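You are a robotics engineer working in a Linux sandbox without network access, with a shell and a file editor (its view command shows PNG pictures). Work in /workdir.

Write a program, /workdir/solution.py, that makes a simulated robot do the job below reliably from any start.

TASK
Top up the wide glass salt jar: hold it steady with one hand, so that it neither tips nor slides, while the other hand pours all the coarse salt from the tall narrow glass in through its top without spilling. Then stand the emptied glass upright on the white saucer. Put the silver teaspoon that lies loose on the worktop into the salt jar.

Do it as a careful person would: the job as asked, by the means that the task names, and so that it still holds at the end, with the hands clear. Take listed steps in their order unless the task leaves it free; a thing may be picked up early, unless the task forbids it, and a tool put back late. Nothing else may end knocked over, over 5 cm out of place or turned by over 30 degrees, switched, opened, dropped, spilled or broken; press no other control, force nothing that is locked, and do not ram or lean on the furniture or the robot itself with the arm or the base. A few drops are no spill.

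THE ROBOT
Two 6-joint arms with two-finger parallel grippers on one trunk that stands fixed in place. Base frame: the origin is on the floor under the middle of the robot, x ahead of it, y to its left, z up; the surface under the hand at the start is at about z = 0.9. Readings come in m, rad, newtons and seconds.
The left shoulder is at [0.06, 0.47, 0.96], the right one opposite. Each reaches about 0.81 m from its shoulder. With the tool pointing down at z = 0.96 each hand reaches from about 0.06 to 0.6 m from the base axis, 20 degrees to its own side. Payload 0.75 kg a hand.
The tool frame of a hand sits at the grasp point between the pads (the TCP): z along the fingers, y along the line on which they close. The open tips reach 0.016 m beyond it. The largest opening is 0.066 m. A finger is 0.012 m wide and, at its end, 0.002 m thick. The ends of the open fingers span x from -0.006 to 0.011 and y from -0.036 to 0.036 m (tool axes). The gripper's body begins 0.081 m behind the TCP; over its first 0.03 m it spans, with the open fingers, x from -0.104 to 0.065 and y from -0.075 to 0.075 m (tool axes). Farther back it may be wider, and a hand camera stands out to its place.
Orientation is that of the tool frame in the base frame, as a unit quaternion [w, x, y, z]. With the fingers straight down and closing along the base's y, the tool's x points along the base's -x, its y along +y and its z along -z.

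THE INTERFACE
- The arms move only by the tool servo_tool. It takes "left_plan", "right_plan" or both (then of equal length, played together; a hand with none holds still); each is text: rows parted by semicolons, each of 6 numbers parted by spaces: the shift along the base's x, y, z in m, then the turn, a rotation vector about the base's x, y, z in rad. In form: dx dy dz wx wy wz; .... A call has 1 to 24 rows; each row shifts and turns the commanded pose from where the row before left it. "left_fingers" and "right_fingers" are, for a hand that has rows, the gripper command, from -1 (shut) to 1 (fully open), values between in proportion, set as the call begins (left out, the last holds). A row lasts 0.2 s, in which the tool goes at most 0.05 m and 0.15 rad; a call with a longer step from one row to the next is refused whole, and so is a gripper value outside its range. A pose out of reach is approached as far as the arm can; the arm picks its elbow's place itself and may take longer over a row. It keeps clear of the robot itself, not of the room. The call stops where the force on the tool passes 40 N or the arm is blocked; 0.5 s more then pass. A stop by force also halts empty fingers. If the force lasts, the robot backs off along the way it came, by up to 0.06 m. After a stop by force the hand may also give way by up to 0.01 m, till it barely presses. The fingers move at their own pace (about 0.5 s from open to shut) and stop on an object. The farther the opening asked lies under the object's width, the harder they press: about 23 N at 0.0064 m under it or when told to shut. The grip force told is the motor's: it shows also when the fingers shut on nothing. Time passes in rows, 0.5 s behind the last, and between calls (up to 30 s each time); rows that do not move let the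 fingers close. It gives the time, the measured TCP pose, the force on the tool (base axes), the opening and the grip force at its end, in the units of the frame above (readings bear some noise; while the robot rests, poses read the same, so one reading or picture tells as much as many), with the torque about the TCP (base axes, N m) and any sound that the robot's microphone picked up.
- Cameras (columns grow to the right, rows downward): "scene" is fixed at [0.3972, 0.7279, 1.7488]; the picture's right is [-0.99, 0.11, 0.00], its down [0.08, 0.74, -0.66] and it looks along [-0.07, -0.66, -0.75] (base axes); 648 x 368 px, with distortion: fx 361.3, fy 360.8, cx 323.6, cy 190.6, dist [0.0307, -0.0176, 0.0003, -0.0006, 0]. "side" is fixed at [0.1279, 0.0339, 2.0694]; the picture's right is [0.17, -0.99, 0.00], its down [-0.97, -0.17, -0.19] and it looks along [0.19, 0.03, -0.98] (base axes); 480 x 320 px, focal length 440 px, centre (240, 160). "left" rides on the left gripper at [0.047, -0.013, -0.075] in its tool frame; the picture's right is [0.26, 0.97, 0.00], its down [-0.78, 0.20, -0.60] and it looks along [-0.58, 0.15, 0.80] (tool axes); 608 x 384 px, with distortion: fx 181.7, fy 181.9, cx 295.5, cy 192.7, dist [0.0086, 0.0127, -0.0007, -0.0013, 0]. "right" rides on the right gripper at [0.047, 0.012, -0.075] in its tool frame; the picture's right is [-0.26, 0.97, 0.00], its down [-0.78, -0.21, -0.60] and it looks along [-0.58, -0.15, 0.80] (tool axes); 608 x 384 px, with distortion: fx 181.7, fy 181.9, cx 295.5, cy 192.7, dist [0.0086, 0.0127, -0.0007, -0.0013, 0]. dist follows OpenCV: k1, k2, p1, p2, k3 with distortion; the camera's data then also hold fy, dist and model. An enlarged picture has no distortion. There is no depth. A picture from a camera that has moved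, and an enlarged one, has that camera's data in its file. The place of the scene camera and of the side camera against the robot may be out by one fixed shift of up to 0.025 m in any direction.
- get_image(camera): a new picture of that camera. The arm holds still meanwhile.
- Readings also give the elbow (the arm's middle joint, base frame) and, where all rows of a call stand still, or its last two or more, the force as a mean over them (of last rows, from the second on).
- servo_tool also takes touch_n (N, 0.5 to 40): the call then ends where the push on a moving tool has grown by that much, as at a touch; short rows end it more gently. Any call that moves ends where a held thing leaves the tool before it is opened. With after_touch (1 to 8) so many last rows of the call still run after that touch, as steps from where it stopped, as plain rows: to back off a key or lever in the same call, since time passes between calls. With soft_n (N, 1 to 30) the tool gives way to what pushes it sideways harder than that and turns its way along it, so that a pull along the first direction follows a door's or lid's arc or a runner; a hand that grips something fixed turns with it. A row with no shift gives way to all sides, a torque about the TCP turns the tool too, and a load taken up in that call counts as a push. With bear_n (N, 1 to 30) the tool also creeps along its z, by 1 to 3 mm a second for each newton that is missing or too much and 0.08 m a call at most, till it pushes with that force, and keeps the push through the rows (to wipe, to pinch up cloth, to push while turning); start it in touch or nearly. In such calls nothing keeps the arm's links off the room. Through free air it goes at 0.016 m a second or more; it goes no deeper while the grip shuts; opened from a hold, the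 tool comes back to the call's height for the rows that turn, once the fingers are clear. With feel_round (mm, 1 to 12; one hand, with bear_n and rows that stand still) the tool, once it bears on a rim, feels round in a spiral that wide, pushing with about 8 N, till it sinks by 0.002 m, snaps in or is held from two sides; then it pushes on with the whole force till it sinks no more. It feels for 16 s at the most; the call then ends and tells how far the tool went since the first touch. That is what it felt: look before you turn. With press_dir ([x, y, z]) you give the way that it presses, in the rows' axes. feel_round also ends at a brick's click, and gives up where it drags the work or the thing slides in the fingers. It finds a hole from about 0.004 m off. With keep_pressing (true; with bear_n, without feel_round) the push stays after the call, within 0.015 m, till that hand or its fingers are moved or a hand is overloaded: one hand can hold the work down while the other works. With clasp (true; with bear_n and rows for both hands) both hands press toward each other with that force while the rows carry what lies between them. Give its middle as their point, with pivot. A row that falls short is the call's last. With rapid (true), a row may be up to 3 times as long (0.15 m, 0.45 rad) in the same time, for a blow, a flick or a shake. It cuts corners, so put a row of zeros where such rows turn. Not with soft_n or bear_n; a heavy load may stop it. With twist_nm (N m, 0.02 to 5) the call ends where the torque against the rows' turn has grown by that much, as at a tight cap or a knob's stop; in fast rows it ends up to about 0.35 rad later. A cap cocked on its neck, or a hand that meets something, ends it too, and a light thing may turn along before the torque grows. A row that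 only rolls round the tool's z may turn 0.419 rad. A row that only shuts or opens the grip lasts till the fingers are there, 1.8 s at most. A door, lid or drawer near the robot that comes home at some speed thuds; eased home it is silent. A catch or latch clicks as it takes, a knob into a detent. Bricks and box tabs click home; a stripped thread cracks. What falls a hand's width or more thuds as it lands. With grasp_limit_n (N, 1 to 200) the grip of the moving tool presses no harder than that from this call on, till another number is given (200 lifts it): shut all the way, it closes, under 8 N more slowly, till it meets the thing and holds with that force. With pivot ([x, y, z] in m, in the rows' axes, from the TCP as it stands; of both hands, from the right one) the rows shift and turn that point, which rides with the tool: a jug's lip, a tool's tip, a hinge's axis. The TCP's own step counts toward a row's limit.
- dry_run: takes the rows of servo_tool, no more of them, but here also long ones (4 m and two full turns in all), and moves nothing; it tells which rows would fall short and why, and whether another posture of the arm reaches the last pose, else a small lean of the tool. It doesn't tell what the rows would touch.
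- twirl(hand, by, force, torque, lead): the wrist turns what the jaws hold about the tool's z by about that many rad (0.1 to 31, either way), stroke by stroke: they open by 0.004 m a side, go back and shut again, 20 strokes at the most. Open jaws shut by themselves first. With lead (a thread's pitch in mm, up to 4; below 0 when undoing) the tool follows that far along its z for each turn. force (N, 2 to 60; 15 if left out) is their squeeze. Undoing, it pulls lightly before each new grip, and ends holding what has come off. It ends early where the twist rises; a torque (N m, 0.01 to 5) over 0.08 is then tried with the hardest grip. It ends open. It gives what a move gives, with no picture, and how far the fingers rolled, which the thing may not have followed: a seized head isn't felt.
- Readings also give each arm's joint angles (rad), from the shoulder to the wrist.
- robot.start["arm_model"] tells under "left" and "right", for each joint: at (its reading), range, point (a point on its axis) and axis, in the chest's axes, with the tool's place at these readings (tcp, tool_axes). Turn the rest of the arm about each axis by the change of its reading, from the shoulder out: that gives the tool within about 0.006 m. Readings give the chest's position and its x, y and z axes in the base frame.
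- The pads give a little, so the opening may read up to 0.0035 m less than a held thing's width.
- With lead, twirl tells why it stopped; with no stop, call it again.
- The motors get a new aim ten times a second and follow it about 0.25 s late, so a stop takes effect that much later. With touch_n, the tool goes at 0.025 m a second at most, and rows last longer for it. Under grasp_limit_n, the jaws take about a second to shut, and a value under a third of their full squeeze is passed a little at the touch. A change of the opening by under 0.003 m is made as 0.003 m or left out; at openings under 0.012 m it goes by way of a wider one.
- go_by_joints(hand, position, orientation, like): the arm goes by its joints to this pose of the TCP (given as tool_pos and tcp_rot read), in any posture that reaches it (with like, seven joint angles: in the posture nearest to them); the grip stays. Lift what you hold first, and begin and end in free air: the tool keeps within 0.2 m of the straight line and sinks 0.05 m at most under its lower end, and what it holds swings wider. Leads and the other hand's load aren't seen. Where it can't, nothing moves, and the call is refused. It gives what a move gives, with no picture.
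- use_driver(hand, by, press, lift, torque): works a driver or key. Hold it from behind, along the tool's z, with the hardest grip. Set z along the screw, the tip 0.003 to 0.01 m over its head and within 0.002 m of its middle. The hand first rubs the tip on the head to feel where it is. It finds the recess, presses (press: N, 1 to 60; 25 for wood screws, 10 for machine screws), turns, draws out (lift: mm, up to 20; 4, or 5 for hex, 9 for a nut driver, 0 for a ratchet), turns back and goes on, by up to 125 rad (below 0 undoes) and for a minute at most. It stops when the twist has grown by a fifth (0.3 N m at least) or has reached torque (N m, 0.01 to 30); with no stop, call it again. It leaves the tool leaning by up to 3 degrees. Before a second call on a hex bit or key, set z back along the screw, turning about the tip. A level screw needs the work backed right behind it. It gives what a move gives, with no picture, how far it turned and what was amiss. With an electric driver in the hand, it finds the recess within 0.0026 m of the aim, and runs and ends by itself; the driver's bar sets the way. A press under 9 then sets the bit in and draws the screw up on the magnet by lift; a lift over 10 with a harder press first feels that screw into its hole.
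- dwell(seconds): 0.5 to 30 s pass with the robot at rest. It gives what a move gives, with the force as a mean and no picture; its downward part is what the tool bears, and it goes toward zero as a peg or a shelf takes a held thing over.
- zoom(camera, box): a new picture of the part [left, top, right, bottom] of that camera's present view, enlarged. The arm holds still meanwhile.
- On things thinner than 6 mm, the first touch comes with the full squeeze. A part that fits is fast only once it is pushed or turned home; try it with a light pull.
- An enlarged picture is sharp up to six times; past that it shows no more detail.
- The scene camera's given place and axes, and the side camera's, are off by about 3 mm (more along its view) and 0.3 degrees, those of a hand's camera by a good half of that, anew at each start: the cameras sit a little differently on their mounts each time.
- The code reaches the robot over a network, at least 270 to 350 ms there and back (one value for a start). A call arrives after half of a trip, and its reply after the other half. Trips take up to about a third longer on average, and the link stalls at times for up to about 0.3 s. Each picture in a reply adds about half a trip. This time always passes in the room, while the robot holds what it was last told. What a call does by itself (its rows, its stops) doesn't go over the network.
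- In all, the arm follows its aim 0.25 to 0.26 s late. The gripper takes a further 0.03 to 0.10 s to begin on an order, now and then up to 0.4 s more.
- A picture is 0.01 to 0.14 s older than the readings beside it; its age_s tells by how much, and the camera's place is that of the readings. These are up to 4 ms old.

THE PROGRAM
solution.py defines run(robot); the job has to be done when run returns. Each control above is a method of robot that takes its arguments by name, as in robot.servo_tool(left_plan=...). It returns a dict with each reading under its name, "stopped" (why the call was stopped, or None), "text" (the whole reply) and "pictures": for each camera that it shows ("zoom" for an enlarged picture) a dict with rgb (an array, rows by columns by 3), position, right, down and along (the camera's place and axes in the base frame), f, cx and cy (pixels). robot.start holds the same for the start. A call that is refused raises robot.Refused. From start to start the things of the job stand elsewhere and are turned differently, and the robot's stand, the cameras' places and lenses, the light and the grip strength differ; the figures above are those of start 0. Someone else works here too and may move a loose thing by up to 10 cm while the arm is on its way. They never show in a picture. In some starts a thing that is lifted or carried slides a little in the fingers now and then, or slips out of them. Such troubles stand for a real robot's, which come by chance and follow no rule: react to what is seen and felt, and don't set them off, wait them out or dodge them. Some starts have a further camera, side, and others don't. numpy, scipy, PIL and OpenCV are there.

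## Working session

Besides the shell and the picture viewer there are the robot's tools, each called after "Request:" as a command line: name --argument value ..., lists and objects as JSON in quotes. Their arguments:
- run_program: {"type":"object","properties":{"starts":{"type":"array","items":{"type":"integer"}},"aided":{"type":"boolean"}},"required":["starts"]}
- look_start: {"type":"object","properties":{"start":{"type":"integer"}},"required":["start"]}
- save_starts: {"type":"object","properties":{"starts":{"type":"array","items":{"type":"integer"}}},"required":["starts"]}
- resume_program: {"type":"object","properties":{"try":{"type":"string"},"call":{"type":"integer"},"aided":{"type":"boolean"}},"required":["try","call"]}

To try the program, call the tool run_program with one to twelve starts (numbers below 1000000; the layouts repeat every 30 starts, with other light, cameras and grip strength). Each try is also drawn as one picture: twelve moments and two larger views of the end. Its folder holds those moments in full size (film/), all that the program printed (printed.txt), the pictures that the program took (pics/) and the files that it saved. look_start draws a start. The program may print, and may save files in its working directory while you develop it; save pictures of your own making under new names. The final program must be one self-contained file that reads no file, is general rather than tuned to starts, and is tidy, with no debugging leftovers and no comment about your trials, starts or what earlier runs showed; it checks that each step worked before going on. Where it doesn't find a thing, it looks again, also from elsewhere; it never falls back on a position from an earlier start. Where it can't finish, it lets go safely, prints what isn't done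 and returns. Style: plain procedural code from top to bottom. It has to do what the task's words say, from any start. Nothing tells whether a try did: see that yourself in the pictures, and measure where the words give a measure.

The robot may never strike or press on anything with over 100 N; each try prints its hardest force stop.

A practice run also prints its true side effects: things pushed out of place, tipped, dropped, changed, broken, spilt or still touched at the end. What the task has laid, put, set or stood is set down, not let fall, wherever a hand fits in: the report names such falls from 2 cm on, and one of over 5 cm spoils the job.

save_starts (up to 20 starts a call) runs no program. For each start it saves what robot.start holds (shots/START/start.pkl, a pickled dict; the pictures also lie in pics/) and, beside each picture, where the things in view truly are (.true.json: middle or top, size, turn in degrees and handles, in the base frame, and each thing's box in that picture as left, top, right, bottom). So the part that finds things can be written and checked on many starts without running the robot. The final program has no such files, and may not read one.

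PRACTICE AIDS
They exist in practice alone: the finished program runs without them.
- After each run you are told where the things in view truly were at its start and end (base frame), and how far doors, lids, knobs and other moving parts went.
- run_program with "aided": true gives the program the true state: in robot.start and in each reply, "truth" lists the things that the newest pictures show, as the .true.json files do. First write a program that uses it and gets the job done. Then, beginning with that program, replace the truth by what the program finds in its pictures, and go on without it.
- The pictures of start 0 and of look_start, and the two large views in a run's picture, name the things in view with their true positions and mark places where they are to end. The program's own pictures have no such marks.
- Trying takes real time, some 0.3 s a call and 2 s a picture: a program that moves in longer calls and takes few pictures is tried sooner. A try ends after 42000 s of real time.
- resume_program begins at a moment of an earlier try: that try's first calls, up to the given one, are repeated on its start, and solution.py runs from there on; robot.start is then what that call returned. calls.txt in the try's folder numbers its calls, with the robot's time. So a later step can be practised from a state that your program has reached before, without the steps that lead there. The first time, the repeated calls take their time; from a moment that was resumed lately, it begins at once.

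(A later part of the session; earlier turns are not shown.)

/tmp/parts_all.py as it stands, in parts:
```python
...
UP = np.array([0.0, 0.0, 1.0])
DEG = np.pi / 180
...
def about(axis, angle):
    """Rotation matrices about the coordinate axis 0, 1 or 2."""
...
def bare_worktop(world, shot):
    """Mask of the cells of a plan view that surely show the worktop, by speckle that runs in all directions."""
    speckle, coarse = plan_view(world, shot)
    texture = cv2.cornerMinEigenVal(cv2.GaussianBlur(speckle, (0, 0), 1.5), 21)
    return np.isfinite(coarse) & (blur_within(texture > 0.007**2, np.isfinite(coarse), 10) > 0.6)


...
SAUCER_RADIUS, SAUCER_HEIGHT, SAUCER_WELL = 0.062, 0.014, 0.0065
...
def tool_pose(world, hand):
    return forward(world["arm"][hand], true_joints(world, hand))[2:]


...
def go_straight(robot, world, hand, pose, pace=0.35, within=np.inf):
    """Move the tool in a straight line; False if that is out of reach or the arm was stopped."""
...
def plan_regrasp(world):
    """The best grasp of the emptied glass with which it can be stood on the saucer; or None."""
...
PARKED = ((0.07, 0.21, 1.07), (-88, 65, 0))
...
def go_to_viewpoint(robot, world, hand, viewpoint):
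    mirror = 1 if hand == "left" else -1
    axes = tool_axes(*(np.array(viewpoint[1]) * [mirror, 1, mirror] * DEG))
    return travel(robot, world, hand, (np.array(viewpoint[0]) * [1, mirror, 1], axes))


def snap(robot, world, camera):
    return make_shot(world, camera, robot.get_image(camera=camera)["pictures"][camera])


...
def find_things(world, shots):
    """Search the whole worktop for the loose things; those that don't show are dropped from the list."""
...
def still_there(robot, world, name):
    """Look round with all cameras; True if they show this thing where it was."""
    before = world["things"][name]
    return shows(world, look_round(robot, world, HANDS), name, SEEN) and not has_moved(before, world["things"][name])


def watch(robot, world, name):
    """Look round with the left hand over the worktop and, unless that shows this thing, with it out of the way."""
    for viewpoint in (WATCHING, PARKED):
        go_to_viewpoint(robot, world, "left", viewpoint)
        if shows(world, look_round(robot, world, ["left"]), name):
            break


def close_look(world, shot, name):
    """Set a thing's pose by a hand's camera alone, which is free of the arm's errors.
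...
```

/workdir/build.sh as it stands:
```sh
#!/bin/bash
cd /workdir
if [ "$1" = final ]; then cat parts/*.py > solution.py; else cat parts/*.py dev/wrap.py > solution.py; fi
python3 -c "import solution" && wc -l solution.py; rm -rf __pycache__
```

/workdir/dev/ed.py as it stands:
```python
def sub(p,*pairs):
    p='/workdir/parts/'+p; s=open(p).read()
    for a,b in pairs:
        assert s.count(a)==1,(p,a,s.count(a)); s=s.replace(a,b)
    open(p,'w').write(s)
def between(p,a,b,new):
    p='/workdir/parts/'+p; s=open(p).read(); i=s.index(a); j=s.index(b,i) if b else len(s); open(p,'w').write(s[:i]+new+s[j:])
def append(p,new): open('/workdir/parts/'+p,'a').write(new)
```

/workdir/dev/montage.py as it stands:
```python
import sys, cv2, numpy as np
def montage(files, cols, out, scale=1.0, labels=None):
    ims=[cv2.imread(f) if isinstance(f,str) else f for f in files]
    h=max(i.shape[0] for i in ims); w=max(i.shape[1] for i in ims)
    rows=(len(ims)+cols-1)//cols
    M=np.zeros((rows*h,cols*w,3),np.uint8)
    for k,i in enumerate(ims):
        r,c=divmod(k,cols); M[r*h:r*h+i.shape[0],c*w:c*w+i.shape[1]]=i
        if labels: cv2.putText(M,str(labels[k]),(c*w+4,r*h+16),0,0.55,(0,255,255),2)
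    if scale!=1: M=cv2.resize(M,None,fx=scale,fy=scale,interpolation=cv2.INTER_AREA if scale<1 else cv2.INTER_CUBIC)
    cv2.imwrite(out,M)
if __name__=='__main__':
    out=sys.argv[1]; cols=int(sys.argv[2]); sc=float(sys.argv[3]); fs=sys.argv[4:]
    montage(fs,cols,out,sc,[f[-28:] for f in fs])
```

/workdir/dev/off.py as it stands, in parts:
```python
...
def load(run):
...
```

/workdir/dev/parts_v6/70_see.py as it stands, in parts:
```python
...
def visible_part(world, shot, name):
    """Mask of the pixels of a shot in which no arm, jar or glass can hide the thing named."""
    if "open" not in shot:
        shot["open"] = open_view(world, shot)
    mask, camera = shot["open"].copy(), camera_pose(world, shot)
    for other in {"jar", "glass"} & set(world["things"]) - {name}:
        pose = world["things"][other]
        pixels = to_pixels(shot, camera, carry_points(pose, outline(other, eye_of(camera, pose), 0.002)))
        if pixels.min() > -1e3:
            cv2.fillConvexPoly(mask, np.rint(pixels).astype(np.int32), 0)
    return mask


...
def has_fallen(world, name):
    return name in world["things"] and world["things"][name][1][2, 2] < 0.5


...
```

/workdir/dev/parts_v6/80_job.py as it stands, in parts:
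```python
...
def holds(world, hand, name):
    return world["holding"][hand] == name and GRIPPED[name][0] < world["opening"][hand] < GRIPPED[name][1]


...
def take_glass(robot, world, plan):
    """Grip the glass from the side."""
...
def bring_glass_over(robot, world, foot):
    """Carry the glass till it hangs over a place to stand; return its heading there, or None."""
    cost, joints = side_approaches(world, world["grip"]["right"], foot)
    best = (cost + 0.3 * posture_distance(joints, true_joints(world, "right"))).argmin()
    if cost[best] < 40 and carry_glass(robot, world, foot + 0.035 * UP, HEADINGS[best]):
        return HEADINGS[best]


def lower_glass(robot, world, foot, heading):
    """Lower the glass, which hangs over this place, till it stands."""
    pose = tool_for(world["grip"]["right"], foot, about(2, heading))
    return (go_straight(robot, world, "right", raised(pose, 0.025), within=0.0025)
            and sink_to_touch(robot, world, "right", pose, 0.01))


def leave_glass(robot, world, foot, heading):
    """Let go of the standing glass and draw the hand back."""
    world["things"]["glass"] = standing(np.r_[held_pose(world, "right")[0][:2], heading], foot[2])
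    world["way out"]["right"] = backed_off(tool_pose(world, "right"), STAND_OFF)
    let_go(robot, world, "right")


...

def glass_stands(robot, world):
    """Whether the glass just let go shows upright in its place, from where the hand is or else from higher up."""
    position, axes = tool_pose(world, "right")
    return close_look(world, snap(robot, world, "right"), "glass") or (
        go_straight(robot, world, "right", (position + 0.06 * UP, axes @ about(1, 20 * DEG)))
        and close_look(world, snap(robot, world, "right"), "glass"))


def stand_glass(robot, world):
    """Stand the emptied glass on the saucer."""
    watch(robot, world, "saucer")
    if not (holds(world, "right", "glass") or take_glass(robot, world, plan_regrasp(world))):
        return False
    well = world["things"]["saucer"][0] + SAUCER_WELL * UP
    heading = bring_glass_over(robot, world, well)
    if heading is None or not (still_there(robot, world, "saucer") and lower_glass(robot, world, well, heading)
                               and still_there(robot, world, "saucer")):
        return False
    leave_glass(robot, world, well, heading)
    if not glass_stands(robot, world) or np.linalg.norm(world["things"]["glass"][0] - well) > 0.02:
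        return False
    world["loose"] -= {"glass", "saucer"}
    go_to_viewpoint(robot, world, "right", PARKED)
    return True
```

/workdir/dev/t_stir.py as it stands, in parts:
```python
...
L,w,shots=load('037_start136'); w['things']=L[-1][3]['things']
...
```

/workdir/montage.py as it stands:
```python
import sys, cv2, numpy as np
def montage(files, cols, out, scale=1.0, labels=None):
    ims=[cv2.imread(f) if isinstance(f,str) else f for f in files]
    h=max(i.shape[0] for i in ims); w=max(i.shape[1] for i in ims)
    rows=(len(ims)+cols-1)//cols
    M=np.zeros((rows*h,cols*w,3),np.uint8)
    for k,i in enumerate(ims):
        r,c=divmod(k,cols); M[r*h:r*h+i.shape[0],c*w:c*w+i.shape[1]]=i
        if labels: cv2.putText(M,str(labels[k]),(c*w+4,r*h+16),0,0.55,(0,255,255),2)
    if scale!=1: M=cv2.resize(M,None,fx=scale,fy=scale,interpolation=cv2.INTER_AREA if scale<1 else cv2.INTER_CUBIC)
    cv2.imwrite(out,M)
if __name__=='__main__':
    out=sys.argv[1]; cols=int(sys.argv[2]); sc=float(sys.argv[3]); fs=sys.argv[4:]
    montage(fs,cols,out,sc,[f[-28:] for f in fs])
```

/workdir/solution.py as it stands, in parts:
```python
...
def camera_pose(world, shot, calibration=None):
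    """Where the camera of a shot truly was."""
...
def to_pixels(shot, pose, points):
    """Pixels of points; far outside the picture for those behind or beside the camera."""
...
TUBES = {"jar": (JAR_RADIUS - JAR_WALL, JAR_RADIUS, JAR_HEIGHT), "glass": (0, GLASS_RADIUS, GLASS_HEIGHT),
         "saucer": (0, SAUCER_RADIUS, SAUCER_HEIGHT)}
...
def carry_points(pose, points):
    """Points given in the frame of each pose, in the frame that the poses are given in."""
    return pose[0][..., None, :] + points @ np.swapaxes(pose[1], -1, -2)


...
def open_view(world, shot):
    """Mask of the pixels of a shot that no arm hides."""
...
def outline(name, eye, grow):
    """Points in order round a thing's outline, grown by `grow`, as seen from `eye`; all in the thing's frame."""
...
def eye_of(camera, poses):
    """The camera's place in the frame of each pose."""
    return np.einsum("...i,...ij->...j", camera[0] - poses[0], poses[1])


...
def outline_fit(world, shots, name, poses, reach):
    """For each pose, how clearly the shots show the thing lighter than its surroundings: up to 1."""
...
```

View /workdir/v/m1.png

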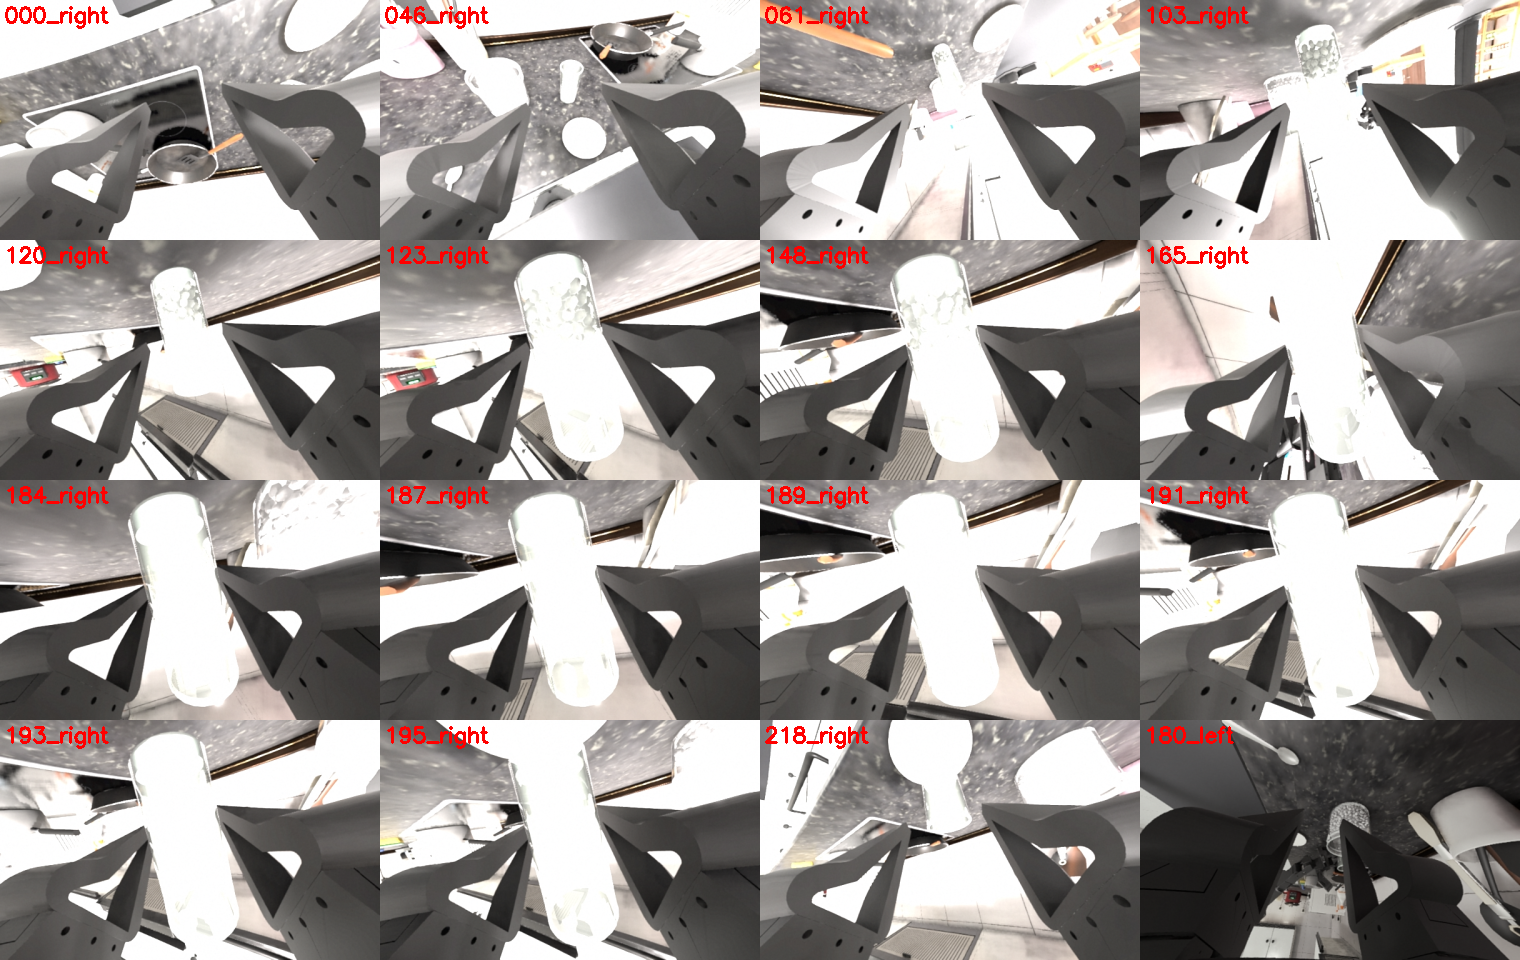

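```bash
cd /workdir; cat > dev/expo.py <<'E'
import cv2,numpy as np,glob,sys,os
rows={}
for f in glob.glob('/workdir/runs/*/pics/000_right.png')+glob.glob('/workdir/shots/*/pics/*right.png'):
    s=int(f.split('/')[-3].split('start')[-1]); 
    if s in rows: continue
    r={}
    for c in ('right','left','scene','side'):
        g=f.replace('right.png',c+'.png')
        if os.path.exists(g):
            a=cv2.imread(g); r[c]=(np.percentile(a.mean(-1),25),np.median(a.mean(-1)),(a.min(-1)>250).mean())
    if 'scene' in r: rows[s]=r
print(len(rows))
for c in ('right','left','scene','side'):
    v=sorted((r[c][1],s,r[c][2]) for s,r in rows.items() if c in r)
    print(c,len(v),'dark',[(s,int(m)) for m,s,_ in v[:4]],'median',int(v[len(v)//2][0]),'bright',[(s,int(m),round(float(x),2)) for m,s,x in v[-5:]])
    print('   sat',[(s,round(float(x),2)) for m,s,x in sorted(v,key=lambda t:-t[2])[:6]])
E
python3 dev/expo.py
```

```text
124
right 124 dark [(135, 35), (2, 37), (321098, 40), (201, 41)] median 55 bright [(76543, 67, 0.0), (26, 68, 0.0), (129, 69, 0.02), (98765, 75, 0.01), (216, 155, 0.29)]
   sat [(216, 0.29), (777777, 0.03), (219, 0.02), (129, 0.02), (19, 0.02), (98765, 0.01)]
left 124 dark [(217, 51), (32, 53), (10987, 53), (138, 54)] median 64 bright [(21, 80, 0.0), (136, 81, 0.01), (221, 84, 0.02), (25, 89, 0.09), (31, 91, 0.05)]
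   sat [(25, 0.09), (31, 0.05), (200, 0.03), (221, 0.02), (136, 0.01), (144, 0.01)]
scene 124 dark [(8765, 53), (43, 57), (812345, 57), (23, 57)] median 76 bright [(127, 121, 0.0), (12, 129, 0.0), (28, 159, 0.0), (36, 159, 0.0), (31, 174, 0.0)]
   sat [(204, 0.12), (200, 0.1), (76543, 0.08), (219, 0.03), (2, 0.02), (213, 0.01)]
side 124 dark [(177, 47), (17, 49), (130, 53), (208, 53)] median 74 bright [(62, 95, 0.08), (98765, 96, 0.0), (221, 97, 0.06), (37, 102, 0.0), (138, 106, 0.1)]
   sat [(29, 0.13), (138, 0.1), (62, 0.08), (221, 0.06), (432109, 0.06), (220, 0.03)]
```

Request:
save_starts --starts '[1000,1001,1002,1003,1004,1005,1006,1007,1008,1009,1010,1011,1012,1013,1014,1015,1016,1017,1018,1019]'

```text
shots/1000: start.pkl, pics/000_scene.true.json, pics/000_right.true.json, pics/000_left.true.json, pics/000_side.true.json
shots/1001: start.pkl, pics/000_scene.true.json, pics/000_right.true.json, pics/000_left.true.json, pics/000_side.true.json
shots/1002: start.pkl, pics/000_scene.true.json, pics/000_right.true.json, pics/000_left.true.json, pics/000_side.true.json
shots/1003: start.pkl, pics/000_scene.true.json, pics/000_right.true.json, pics/000_left.true.json, pics/000_side.true.json
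shots/1004: start.pkl, pics/000_scene.true.json, pics/000_right.true.json, pics/000_left.true.json, pics/000_side.true.json
shots/1005: start.pkl, pics/000_scene.true.json, pics/000_right.true.json, pics/000_left.true.json, pics/000_side.true.json
shots/1006: start.pkl, pics/000_scene.true.json, pics/000_right.true.json, pics/000_left.true.json, pics/000_side.true.json
shots/1007: start.pkl, pics/000_scene.true.json, pics/000_right.true.json, pics/000_left.true.json, pics/000_side.true.json
shots/1008: start.pkl, pics/000_scene.true.json, pics/000_right.true.json, pics/000_left.true.json, pics/000_side.true.json
shots/1009: start.pkl, pics/000_scene.true.json, pics/000_right.true.json, pics/000_left.true.json, pics/000_side.true.json
shots/1010: start.pkl, pics/000_scene.true.json, pics/000_right.true.json, pics/000_left.true.json, pics/000_side.true.json
shots/1011: start.pkl, pics/000_scene.true.json, pics/000_right.true.json, pics/000_left.true.json, pics/000_side.true.json
shots/1012: start.pkl, pics/000_scene.true.json, pics/000_right.true.json, pics/000_left.true.json, pics/000_side.true.json
shots/1013: start.pkl, pics/000_scene.true.json, pics/000_right.true.json, pics/000_left.true.json, pics/000_side.true.json
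shots/1014: start.pkl, pics/000_scene.true.json, pics/000_right.true.json, pics/000_left.true.json, pics/000_side.true.json
shots/1015: start.pkl, pics/000_scene.true.json, pics/000_right.true.json, pics/000_left.true.json, pics/000_side.true.json
shots/1016: start.pkl, pics/000_scene.true.json, pics/000_right.true.json, pics/000_left.true.json, pics/000_side.true.json
shots/1017: start.pkl, pics/000_scene.true.json, pics/000_right.true.json, pics/000_left.true.json, pics/000_side.true.json
shots/1018: start.pkl, pics/000_scene.true.json, pics/000_right.true.json, pics/000_left.true.json, pics/000_side.true.json
shots/1019: start.pkl, pics/000_scene.true.json, pics/000_right.true.json, pics/000_left.true.json, pics/000_side.true.json
```

Request:
save_starts --starts '[1020,1021,1022,1023,1024,1025,1026,1027,1028,1029,1030,1031,1032,1033,1034,1035,1036,1037,1038,1039]'

```text
shots/1020: start.pkl, pics/000_scene.true.json, pics/000_right.true.json, pics/000_left.true.json, pics/000_side.true.json
shots/1021: start.pkl, pics/000_scene.true.json, pics/000_right.true.json, pics/000_left.true.json, pics/000_side.true.json
shots/1022: start.pkl, pics/000_scene.true.json, pics/000_right.true.json, pics/000_left.true.json, pics/000_side.true.json
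shots/1023: start.pkl, pics/000_scene.true.json, pics/000_right.true.json, pics/000_left.true.json, pics/000_side.true.json
shots/1024: start.pkl, pics/000_scene.true.json, pics/000_right.true.json, pics/000_left.true.json, pics/000_side.true.json
shots/1025: start.pkl, pics/000_scene.true.json, pics/000_right.true.json, pics/000_left.true.json, pics/000_side.true.json
shots/1026: start.pkl, pics/000_scene.true.json, pics/000_right.true.json, pics/000_left.true.json, pics/000_side.true.json
shots/1027: start.pkl, pics/000_scene.true.json, pics/000_right.true.json, pics/000_left.true.json, pics/000_side.true.json
shots/1028: start.pkl, pics/000_scene.true.json, pics/000_right.true.json, pics/000_left.true.json, pics/000_side.true.json
shots/1029: start.pkl, pics/000_scene.true.json, pics/000_right.true.json, pics/000_left.true.json, pics/000_side.true.json
shots/1030: start.pkl, pics/000_scene.true.json, pics/000_right.true.json, pics/000_left.true.json, pics/000_side.true.json
shots/1031: start.pkl, pics/000_scene.true.json, pics/000_right.true.json, pics/000_left.true.json, pics/000_side.true.json
shots/1032: start.pkl, pics/000_scene.true.json, pics/000_right.true.json, pics/000_left.true.json, pics/000_side.true.json
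shots/1033: start.pkl, pics/000_scene.true.json, pics/000_right.true.json, pics/000_left.true.json, pics/000_side.true.json
shots/1034: start.pkl, pics/000_scene.true.json, pics/000_right.true.json, pics/000_left.true.json, pics/000_side.true.json
shots/1035: start.pkl, pics/000_scene.true.json, pics/000_right.true.json, pics/000_left.true.json, pics/000_side.true.json
shots/1036: start.pkl, pics/000_scene.true.json, pics/000_right.true.json, pics/000_left.true.json, pics/000_side.true.json
shots/1037: start.pkl, pics/000_scene.true.json, pics/000_right.true.json, pics/000_left.true.json, pics/000_side.true.json
shots/1038: start.pkl, pics/000_scene.true.json, pics/000_right.true.json, pics/000_left.true.json, pics/000_side.true.json
shots/1039: start.pkl, pics/000_scene.true.json, pics/000_right.true.json, pics/000_left.true.json, pics/000_side.true.json
```

Request:
save_starts --starts '[1040,1041,1042,1043,1044,1045,1046,1047,1048,1049,1050,1051,1052,1053,1054,1055,1056,1057,1058,1059]'

```text
shots/1040: start.pkl, pics/000_scene.true.json, pics/000_right.true.json, pics/000_left.true.json, pics/000_side.true.json
shots/1041: start.pkl, pics/000_scene.true.json, pics/000_right.true.json, pics/000_left.true.json, pics/000_side.true.json
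shots/1042: start.pkl, pics/000_scene.true.json, pics/000_right.true.json, pics/000_left.true.json, pics/000_side.true.json
shots/1043: start.pkl, pics/000_scene.true.json, pics/000_right.true.json, pics/000_left.true.json, pics/000_side.true.json
shots/1044: start.pkl, pics/000_scene.true.json, pics/000_right.true.json, pics/000_left.true.json, pics/000_side.true.json
shots/1045: start.pkl, pics/000_scene.true.json, pics/000_right.true.json, pics/000_left.true.json, pics/000_side.true.json
shots/1046: start.pkl, pics/000_scene.true.json, pics/000_right.true.json, pics/000_left.true.json, pics/000_side.true.json
shots/1047: start.pkl, pics/000_scene.true.json, pics/000_right.true.json, pics/000_left.true.json, pics/000_side.true.json
shots/1048: start.pkl, pics/000_scene.true.json, pics/000_right.true.json, pics/000_left.true.json, pics/000_side.true.json
shots/1049: start.pkl, pics/000_scene.true.json, pics/000_right.true.json, pics/000_left.true.json, pics/000_side.true.json
shots/1050: start.pkl, pics/000_scene.true.json, pics/000_right.true.json, pics/000_left.true.json, pics/000_side.true.json
shots/1051: start.pkl, pics/000_scene.true.json, pics/000_right.true.json, pics/000_left.true.json, pics/000_side.true.json
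shots/1052: start.pkl, pics/000_scene.true.json, pics/000_right.true.json, pics/000_left.true.json, pics/000_side.true.json
shots/1053: start.pkl, pics/000_scene.true.json, pics/000_right.true.json, pics/000_left.true.json, pics/000_side.true.json
shots/1054: start.pkl, pics/000_scene.true.json, pics/000_right.true.json, pics/000_left.true.json, pics/000_side.true.json
shots/1055: start.pkl, pics/000_scene.true.json, pics/000_right.true.json, pics/000_left.true.json, pics/000_side.true.json
shots/1056: start.pkl, pics/000_scene.true.json, pics/000_right.true.json, pics/000_left.true.json, pics/000_side.true.json
shots/1057: start.pkl, pics/000_scene.true.json, pics/000_right.true.json, pics/000_left.true.json, pics/000_side.true.json
shots/1058: start.pkl, pics/000_scene.true.json, pics/000_right.true.json, pics/000_left.true.json, pics/000_side.true.json
shots/1059: start.pkl, pics/000_scene.true.json, pics/000_right.true.json, pics/000_left.true.json, pics/000_side.true.json
```

Request:
save_starts --starts '[1060,1061,1062,1063,1064,1065,1066,1067,1068,1069,1070,1071,1072,1073,1074,1075,1076,1077,1078,1079]'

```text
shots/1060: start.pkl, pics/000_scene.true.json, pics/000_right.true.json, pics/000_left.true.json, pics/000_side.true.json
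shots/1061: start.pkl, pics/000_scene.true.json, pics/000_right.true.json, pics/000_left.true.json, pics/000_side.true.json
shots/1062: start.pkl, pics/000_scene.true.json, pics/000_right.true.json, pics/000_left.true.json, pics/000_side.true.json
shots/1063: start.pkl, pics/000_scene.true.json, pics/000_right.true.json, pics/000_left.true.json, pics/000_side.true.json
shots/1064: start.pkl, pics/000_scene.true.json, pics/000_right.true.json, pics/000_left.true.json, pics/000_side.true.json
shots/1065: start.pkl, pics/000_scene.true.json, pics/000_right.true.json, pics/000_left.true.json, pics/000_side.true.json
shots/1066: start.pkl, pics/000_scene.true.json, pics/000_right.true.json, pics/000_left.true.json, pics/000_side.true.json
shots/1067: start.pkl, pics/000_scene.true.json, pics/000_right.true.json, pics/000_left.true.json, pics/000_side.true.json
shots/1068: start.pkl, pics/000_scene.true.json, pics/000_right.true.json, pics/000_left.true.json, pics/000_side.true.json
shots/1069: start.pkl, pics/000_scene.true.json, pics/000_right.true.json, pics/000_left.true.json, pics/000_side.true.json
shots/1070: start.pkl, pics/000_scene.true.json, pics/000_right.true.json, pics/000_left.true.json, pics/000_side.true.json
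shots/1071: start.pkl, pics/000_scene.true.json, pics/000_right.true.json, pics/000_left.true.json, pics/000_side.true.json
shots/1072: start.pkl, pics/000_scene.true.json, pics/000_right.true.json, pics/000_left.true.json, pics/000_side.true.json
shots/1073: start.pkl, pics/000_scene.true.json, pics/000_right.true.json, pics/000_left.true.json, pics/000_side.true.json
shots/1074: start.pkl, pics/000_scene.true.json, pics/000_right.true.json, pics/000_left.true.json, pics/000_side.true.json
shots/1075: start.pkl, pics/000_scene.true.json, pics/000_right.true.json, pics/000_left.true.json, pics/000_side.true.json
shots/1076: start.pkl, pics/000_scene.true.json, pics/000_right.true.json, pics/000_left.true.json, pics/000_side.true.json
shots/1077: start.pkl, pics/000_scene.true.json, pics/000_right.true.json, pics/000_left.true.json, pics/000_side.true.json
shots/1078: start.pkl, pics/000_scene.true.json, pics/000_right.true.json, pics/000_left.true.json, pics/000_side.true.json
shots/1079: start.pkl, pics/000_scene.true.json, pics/000_right.true.json, pics/000_left.true.json, pics/000_side.true.json
```

```bash
cd /workdir; python3 dev/expo.py; for s in 215 218; do echo $s; sed -n '100,300p' runs/040_start$s/calls.txt | awk '{printf "%s", substr($4,1,1)}'; echo; done; sed -n '100,300p' runs/040_start217/calls.txt | awk '{printf "%s", substr($4,1,1)}'; echo; cat dev/trace.py
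```

```text
204
right 204 dark [(135, 35), (2, 37), (321098, 40), (201, 41)] median 55 bright [(129, 69, 0.02), (1030, 73, 0.03), (1047, 73, 0.05), (98765, 75, 0.01), (216, 155, 0.29)]
   sat [(216, 0.29), (1047, 0.05), (1010, 0.03), (1030, 0.03), (1045, 0.03), (777777, 0.03)]
left 204 dark [(1075, 44), (1076, 49), (217, 51), (32, 53)] median 64 bright [(1029, 81, 0.01), (1042, 82, 0.0), (221, 84, 0.02), (25, 89, 0.09), (31, 91, 0.05)]
   sat [(25, 0.09), (1008, 0.07), (31, 0.05), (1038, 0.03), (200, 0.03), (221, 0.02)]
scene 204 dark [(1026, 43), (1079, 46), (1055, 51), (8765, 53)] median 74 bright [(1025, 140, 0.0), (28, 159, 0.0), (36, 159, 0.0), (1032, 167, 0.0), (31, 174, 0.0)]
   sat [(204, 0.12), (200, 0.1), (76543, 0.08), (219, 0.03), (2, 0.02), (213, 0.01)]
side 204 dark [(1025, 43), (177, 47), (1049, 48), (1002, 48)] median 73 bright [(221, 97, 0.06), (1042, 98, 0.05), (37, 102, 0.0), (138, 106, 0.1), (1027, 116, 0.0)]
   sat [(1043, 0.26), (29, 0.13), (138, 0.1), (1047, 0.09), (62, 0.08), (1066, 0.06)]
215
ssssssssssssssssssssggzzssgzzsgssgssssgzzsssgssssgsgsgsgsgsgsgsgsgsgsgsgssgsgsgsgssssssgzzsgsgsgsgsgggzzssssssssssssssggzzssgssssgzzsgssssssssssssggzzsssssgzzszzzzdzz
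218
ssssssssssssssssssssssggzzssgzzsgssgssssgzzsgsssgsgsgsgsgsgsgsgsgssgsgsgsgssssssgzzsgsgsgsgsgsgggzzsssssssssssssggzzssgssssgzzsggzzssgzzsgsssssssssssggzzssssssssgzzszzzzdzz
gsgsgsgsgsgssgsgsgsgssssssgzzsgsgsgsgsgsgsgggzzssssssssssssggzzssgssssgzzsgsssssssssssggzzssssssgzzszzzzdzz
from off import *
np.set_printoptions(precision=4,suppress=True,linewidth=200)
L,world,shots=load(sys.argv[1]); a,b=int(sys.argv[2]),int(sys.argv[3])
T={}
for i in range(len(L)):
    n,k,r=L[i][:3]
    if 'time' in r: take_readings(world,r)
    new={NAMES[t['name']]:t for t in r.get('truth',[]) if t['name'] in NAMES}
    ch=' '.join('%s%s y%s t%s'%(q,t['centre'],t.get('yaw'),t.get('tilt')) for q,t in new.items() if q in T and (t['centre']!=T[q]['centre'] or t.get('tilt')!=T[q].get('tilt')))
    T.update(new)
    if not a<=i<b: continue
    if n=='mark':
        th=L[i][3].get('things',{})
        print(i,k['text'],*['%s%s'%(q,np.round(th[q][0][:2],4)) for q in th if q in k['text']])
    elif n=='servo_tool':
        h='left' if 'left_plan' in k else 'right'
        print(i,'t%.0f'%r['time'],h[0],k[h+'_plan'].count(';')+1,tool_pose(world,h)[0],r[h+'_contact_force'],r[h+'_opening'],ch)
    elif ch: print(i,n,ch)
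```

```bash
cd /workdir; for s in 215 218 217; do echo $s; sed -n '72,135p' runs/040_start$s/calls.txt | awk '{printf "%s", substr($4,1,1)}'; echo; done; python3 - <<'E'
import cv2,numpy as np,glob,json
rows=[]
for s in (215,218):
    F=sorted(glob.glob('runs/040_start%d/pics/*right.png'%s))
    F=[f for f in F if int(f.split('/')[-1][:3])>90]
    F=F[2:14]
    ims=[]
    for f in F:
        a=cv2.resize(cv2.imread(f)[:,130:500],(250,260),interpolation=cv2.INTER_AREA); j=json.load(open(f[:-4]+'.json'))
        cv2.putText(a,'%d %s z%.3f'%(s,f.split('/')[-1][:3],j['position'][2]),(4,18),0,0.55,(0,255,255),2); ims.append(a)
    rows+= [np.hstack(ims[:6]),np.hstack(ims[6:])]
cv2.imwrite('v/m1.png',np.vstack(rows))
E
```

```text
215
sgssgssssgzzssgssssgsgsgsgsgssssssssssssssssssssggzzssgzzsgssgss
218
zsgssgssssgzzsgssssgsgsgsgssssssssssssssssssssssssggzzssgzzsgssg
217
zsgssgssssgzzssgsssgssgsgsgsgsgsgsgsgsgssgsgsgsgssssssgzzsgsgsgs
```

View /workdir/v/m1.png

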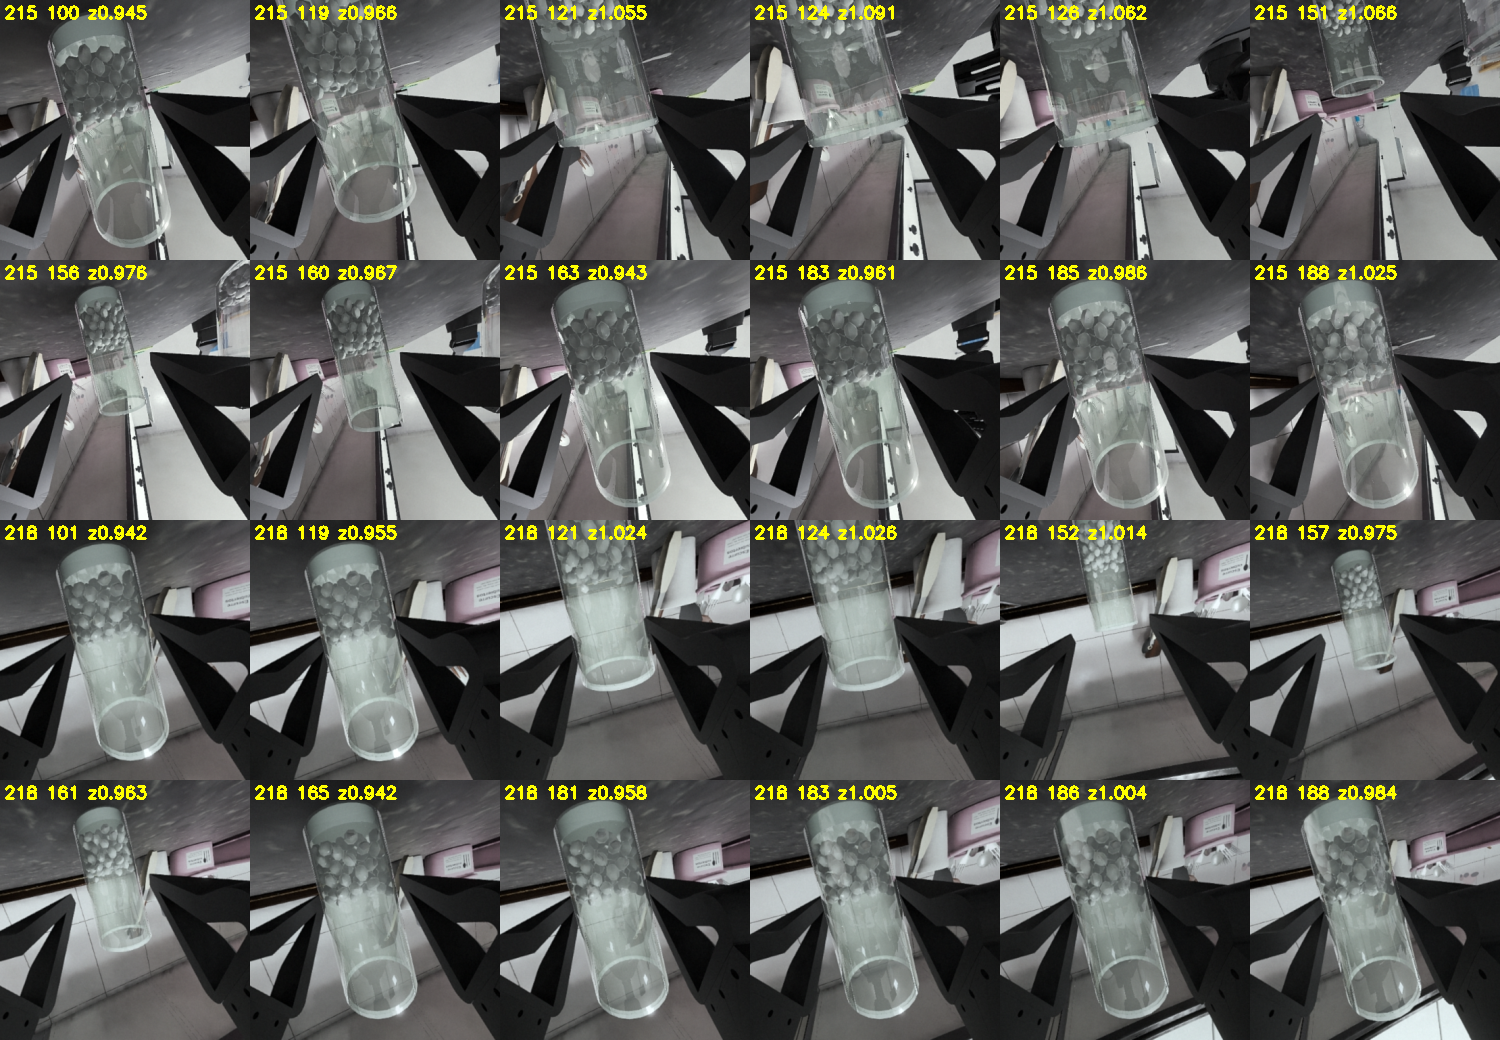

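```bash
cd /workdir; cp -r parts dev/parts_v7; cp solution.py dev/solution_v7_final.py; cd dev; cat > t_gs.py <<'E'
import off
from off import *
import re
old_vis=off.visible_part
def new_vis(world, shot, name):
    if "open" not in shot:
        shot["open"] = open_view(world, shot)
    mask, camera = shot["open"].copy(), camera_pose(world, shot)
    for other in set(TUBES) & set(world["things"]) - {name}:
        pose = world["things"][other]
        pixels = to_pixels(shot, camera, carry_points(pose, outline(other, eye_of(camera, pose), 0.002)))
        if pixels.min() > -1e3:
            cv2.fillConvexPoly(mask, np.rint(pixels).astype(np.int32), 0)
    return mask
def fit(w,S,name,pose): return outline_fit(w,S,name,(pose[0][None],pose[1][None]),0.004)[0]
for run in sorted(glob.glob('/workdir/runs/03[347]*/log.pkl')):
    run=run.split('/')[-2]; L,w,shots=load(run)
    i=[k for k,e in enumerate(L) if e[0]=='mark' and e[1]['text'].startswith('stand_glass -> True')]
    if not i: continue
    i=i[0]; w['things']=L[i][3]['things']; I=sorted(k for k in shots if isinstance(k,int))
    R=[shots[k] for k in I if k<i and shots[k]['camera']=='right'][-1:]
    Lf=[shots[k] for k in I if k<i and shots[k]['camera']=='left'][-1:]
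    after=[shots[k] for k in I if k>i and shots[k]['zoomed']][:len(w['overview'])]
    Lw=[shots[k] for k in I if k>i and shots[k]['camera']=='left'][-1:]
    # before the glass came: nothing stands on the saucer
    j=[k for k,e in enumerate(L) if e[0]=='mark' and e[1]['text'].startswith('pour_salt -> True')][0]
    before=[shots[k] for k in I if k>j][:3]
    out=[]
    for vis in (old_vis,new_vis):
        off.visible_part=vis; g=w['things']['glass']
        out.append('R %.2f Lw %.2f Z %.2f all %.2f empty %.2f'%tuple(fit(w,S,'glass',g) for S in (R,Lw,after,R+Lw+after,before)))
    print(run[4:],' | '.join(out),flush=True)
E
python3 t_gs.py
```

```text
start102 R 0.23 Lw 0.13 Z 0.23 all 0.26 empty 0.10 | R 0.31 Lw 0.13 Z 0.56 all 0.56 empty 0.11
start115 R 0.22 Lw 0.00 Z 0.38 all 0.36 empty 0.00 | R 0.30 Lw 0.00 Z 0.55 all 0.55 empty 0.00
start120 R 0.30 Lw 0.27 Z 0.37 all 0.40 empty -0.04 | R 0.20 Lw 0.33 Z 0.61 all 0.60 empty -0.05
start128 R 0.26 Lw 0.15 Z 0.24 all 0.26 empty 0.05 | R 0.31 Lw 0.24 Z 0.64 all 0.62 empty -0.04
start132 R 0.23 Lw 0.00 Z 0.30 all 0.30 empty 0.11 | R 0.30 Lw 0.00 Z 0.68 all 0.65 empty 0.11
start98 R 0.26 Lw 0.16 Z 0.26 all 0.27 empty 0.00 | R 0.32 Lw 0.27 Z 0.54 all 0.55 empty -0.06
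start125 R 0.24 Lw 0.17 Z 0.10 all 0.17 empty 0.04 | R 0.29 Lw 0.29 Z 0.55 all 0.55 empty 0.04
start127 R 0.21 Lw 0.21 Z 0.09 all 0.16 empty 0.10 | R 0.28 Lw 0.29 Z 0.40 all 0.52 empty -0.02
start129 R 0.24 Lw 0.00 Z 0.18 all 0.21 empty 0.12 | R 0.27 Lw 0.00 Z 0.54 all 0.53 empty 0.08
start130 R 0.23 Lw 0.11 Z 0.18 all 0.22 empty 0.07 | R 0.29 Lw 0.10 Z 0.69 all 0.64 empty -0.01
start131 R 0.26 Lw 0.00 Z 0.24 all 0.27 empty 0.03 | R 0.29 Lw 0.00 Z 0.40 all 0.44 empty 0.00
start134 R 0.11 Lw 0.15 Z 0.15 all 0.17 empty -0.01 | R 0.17 Lw 0.22 Z 0.55 all 0.50 empty 0.00
start135 R 0.31 Lw 0.14 Z 0.23 all 0.27 empty 0.07 | R 0.37 Lw 0.18 Z 0.59 all 0.60 empty -0.01
start136 R 0.26 Lw 0.26 Z 0.20 all 0.26 empty 0.00 | R 0.32 Lw 0.30 Z 0.49 all 0.51 empty -0.03
start138 R 0.27 Lw 0.00 Z 0.29 all 0.31 empty 0.03 | R 0.39 Lw 0.00 Z 0.52 all 0.58 empty 0.03
start140 R 0.26 Lw 0.00 Z 0.03 all 0.11 empty 0.03 | R 0.33 Lw 0.00 Z 0.49 all 0.51 empty -0.01
start142 R 0.29 Lw 0.00 Z 0.07 all 0.14 empty -0.08 | R 0.35 Lw 0.00 Z 0.50 all 0.54 empty -0.18
start143 R 0.10 Lw 0.17 Z 0.06 all 0.09 empty -0.03 | R 0.17 Lw 0.17 Z 0.47 all 0.46 empty -0.08
start136 R 0.25 Lw 0.29 Z 0.20 all 0.26 empty 0.02 | R 0.31 Lw 0.33 Z 0.52 all 0.54 empty -0.03
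start144 R 0.22 Lw 0.00 Z 0.04 all 0.10 empty 0.11 | R 0.29 Lw 0.00 Z 0.52 all 0.53 empty -0.09
start148 R 0.32 Lw 0.00 Z 0.24 all 0.28 empty 0.06 | R 0.38 Lw 0.00 Z 0.70 all 0.70 empty 0.00
start152 R 0.19 Lw 0.20 Z 0.13 all 0.18 empty 0.12 | R 0.28 Lw 0.27 Z 0.59 all 0.58 empty -0.09
start154 R 0.28 Lw 0.00 Z 0.25 all 0.28 empty 0.01 | R 0.34 Lw 0.00 Z 0.73 all 0.71 empty -0.05
start161 R 0.21 Lw 0.00 Z 0.20 all 0.22 empty 0.17 | R 0.30 Lw 0.00 Z 0.42 all 0.45 empty 0.01
start169 R 0.02 Lw 0.26 Z 0.15 all 0.16 empty 0.03 | R 0.03 Lw 0.31 Z 0.51 all 0.46 empty 0.03
start177 R 0.21 Lw 0.02 Z 0.26 all 0.27 empty -0.02 | R 0.25 Lw 0.02 Z 0.70 all 0.66 empty -0.09
```

```bash
cd /workdir/dev; python3 - <<'E'
from ed import between,sub
sub('70_see.py',
('''in which no arm, jar or glass can hide the thing named."""''','''in which the thing named is not before or behind an arm or a round thing."""'''),
('for other in {"jar", "glass"} & set(world["things"]) - {name}:','for other in set(TUBES) & set(world["things"]) - {name}:'))
between('80_job.py','def glass_stands(',None,'''def glass_stands(robot, world):
    """Whether the glass just let go shows upright in its place: to the hand, also from higher up, or to all cameras."""
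    position, axes = tool_pose(world, "right")
    if close_look(world, snap(robot, world, "right"), "glass"):
        return True
    go_straight(robot, world, "right", (position + 0.06 * UP, axes @ about(1, 20 * DEG)))
    return close_look(world, snap(robot, world, "right"), "glass") or still_there(robot, world, "glass")


def lower_onto_saucer(robot, world):
    """Carry the glass over the saucer, set it down in the middle and let go of it."""
    if not (holds(world, "right", "glass") or take_glass(robot, world, plan_regrasp(world))):
        return False
    well = world["things"]["saucer"][0] + SAUCER_WELL * UP
    heading = bring_glass_over(robot, world, well)
    if heading is None or not (still_there(robot, world, "saucer") and lower_glass(robot, world, well, heading)
                               and still_there(robot, world, "saucer")):
        return False
    leave_glass(robot, world, well, heading)
    return glass_stands(robot, world)


def last_seen_on_saucer(world):
    things = world["things"]
    return ("glass" in things and not has_fallen(world, "glass")
            and np.linalg.norm((things["glass"][0] - things["saucer"][0])[:2]) < 0.02)


def stand_glass(robot, world):
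    """Stand the emptied glass on the saucer, unless it shows there already."""
    watch(robot, world, "saucer")
    stands = still_there(robot, world, "glass") if last_seen_on_saucer(world) else lower_onto_saucer(robot, world)
    if not (stands and last_seen_on_saucer(world)):
        return False
    world["loose"] -= {"glass", "saucer"}
    go_to_viewpoint(robot, world, "right", PARKED)
    return True
''')
E
awk 'length>120' ../parts/*.py
cat > t_sv.py <<'E'
import off
from off import *
for run in sys.argv[1:]:
    L,w,shots=load(run)
    i=[k for k,e in enumerate(L) if e[0]=='mark' and e[1]['text'].startswith('survey -> True')][0]
    was=L[i][3]['things']; fits=[e[1]['text'].split()[-1] for e in L[:i] if e[0]=='mark' and e[1]['text'].startswith('search')]
    S=[shots[k] for k in shots if isinstance(k,int) and k<i]
    for s in S: s['bare']=bare_worktop(w,s)
    w['bare']=(sum(s['bare'] for s in S)>=3).astype(np.float32); w['things']={}; w['grip']={}
    got=[]; real=off.search
    def sr(*a):
        r=real(*a); got.append('%.2f'%r[1]); return r
    off.search=sr; find_things(w,S); off.search=real
    print(run,fits,got,[round(1e3*float(np.linalg.norm(w['things'][k][0]-was[k][0])),1) for k in was],flush=True)
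E
(python3 t_sv.py 033_start102 033_start115 033_start120 033_start128 033_start132 033_start98 034_start125 034_start127 034_start129 034_start130 > /tmp/a.txt &  python3 t_sv.py 034_start131 034_start134 034_start135 034_start138 034_start140 034_start142 037_start144 037_start148 037_start152 037_start169 > /tmp/b.txt; wait); cat /tmp/a.txt /tmp/b.txt
```

```text
033_start102 ['0.86', '0.80', '0.80', '0.65'] ['0.87', '0.81', '0.80', '0.73'] [0.0, 0.0, 0.0, 0.0]
033_start115 ['0.83', '0.82', '0.80', '0.78'] ['0.84', '0.82', '0.80', '0.79'] [0.0, 0.0, 0.0, 0.0]
033_start120 ['0.92', '0.77', '0.72', '0.86'] ['0.93', '0.77', '0.80', '0.88'] [0.0, 0.0, 0.0, 0.0]
033_start128 ['0.91', '0.76', '0.78', '0.74'] ['0.92', '0.76', '0.78', '0.77'] [0.0, 0.0, 0.0, 0.0]
033_start132 ['0.88', '0.81', '0.82', '0.66'] ['0.89', '0.82', '0.83', '0.73'] [0.0, 0.0, 0.0, 0.0]
033_start98 ['0.92', '0.77', '0.76', '0.74'] ['0.92', '0.77', '0.76', '0.78'] [0.0, 0.0, 0.0, 0.0]
034_start125 ['0.92', '0.77', '0.81', '0.74'] ['0.92', '0.77', '0.81', '0.74'] [0.0, 0.2, 0.0, 0.0]
034_start127 ['0.91', '0.82', '0.84', '0.82'] ['0.91', '0.82', '0.84', '0.82'] [0.0, 0.0, 0.0, 0.0]
034_start129 ['0.89', '0.82', '0.82', '0.76'] ['0.89', '0.83', '0.82', '0.76'] [0.0, 0.0, 0.0, 0.0]
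034_start130 ['0.87', '0.83', '0.78', '0.79'] ['0.87', '0.83', '0.78', '0.79'] [0.0, 0.0, 0.0, 0.0]
034_start131 ['0.89', '0.84', '0.83', '0.77'] ['0.89', '0.84', '0.83', '0.77'] [0.0, 0.0, 0.0, 0.0]
034_start134 ['0.94', '0.80', '0.83', '0.77'] ['0.94', '0.80', '0.83', '0.77'] [0.0, 0.0, 0.0, 0.0]
034_start135 ['0.90', '0.82', '0.84', '0.72'] ['0.90', '0.83', '0.84', '0.72'] [0.0, 0.4, 0.0, 0.0]
034_start138 ['0.84', '0.79', '0.84', '0.81'] ['0.84', '0.80', '0.84', '0.81'] [0.0, 0.0, 0.0, 0.0]
034_start140 ['0.89', '0.79', '0.82', '0.80'] ['0.89', '0.80', '0.82', '0.80'] [0.0, 0.0, 0.0, 0.0]
034_start142 ['0.90', '0.80', '0.82', '0.81'] ['0.90', '0.80', '0.82', '0.81'] [0.0, 0.0, 0.0, 0.0]
037_start144 ['0.87', '0.84', '0.83', '0.81'] ['0.87', '0.84', '0.83', '0.81'] [0.0, 0.0, 0.0, 0.0]
037_start148 ['0.88', '0.79', '0.79', '0.74'] ['0.88', '0.80', '0.79', '0.74'] [0.0, 0.0, 0.0, 0.0]
037_start152 ['0.94', '0.85', '0.81', '0.73'] ['0.94', '0.85', '0.81', '0.73'] [0.0, 0.0, 0.0, 0.0]
037_start169 ['0.89', '0.78', '0.82', '0.77'] ['0.89', '0.78', '0.82', '0.77'] [0.0, 0.0, 0.0, 0.0]
```

```bash
cd /workdir; ./build.sh
```

```text
1828 solution.py
```

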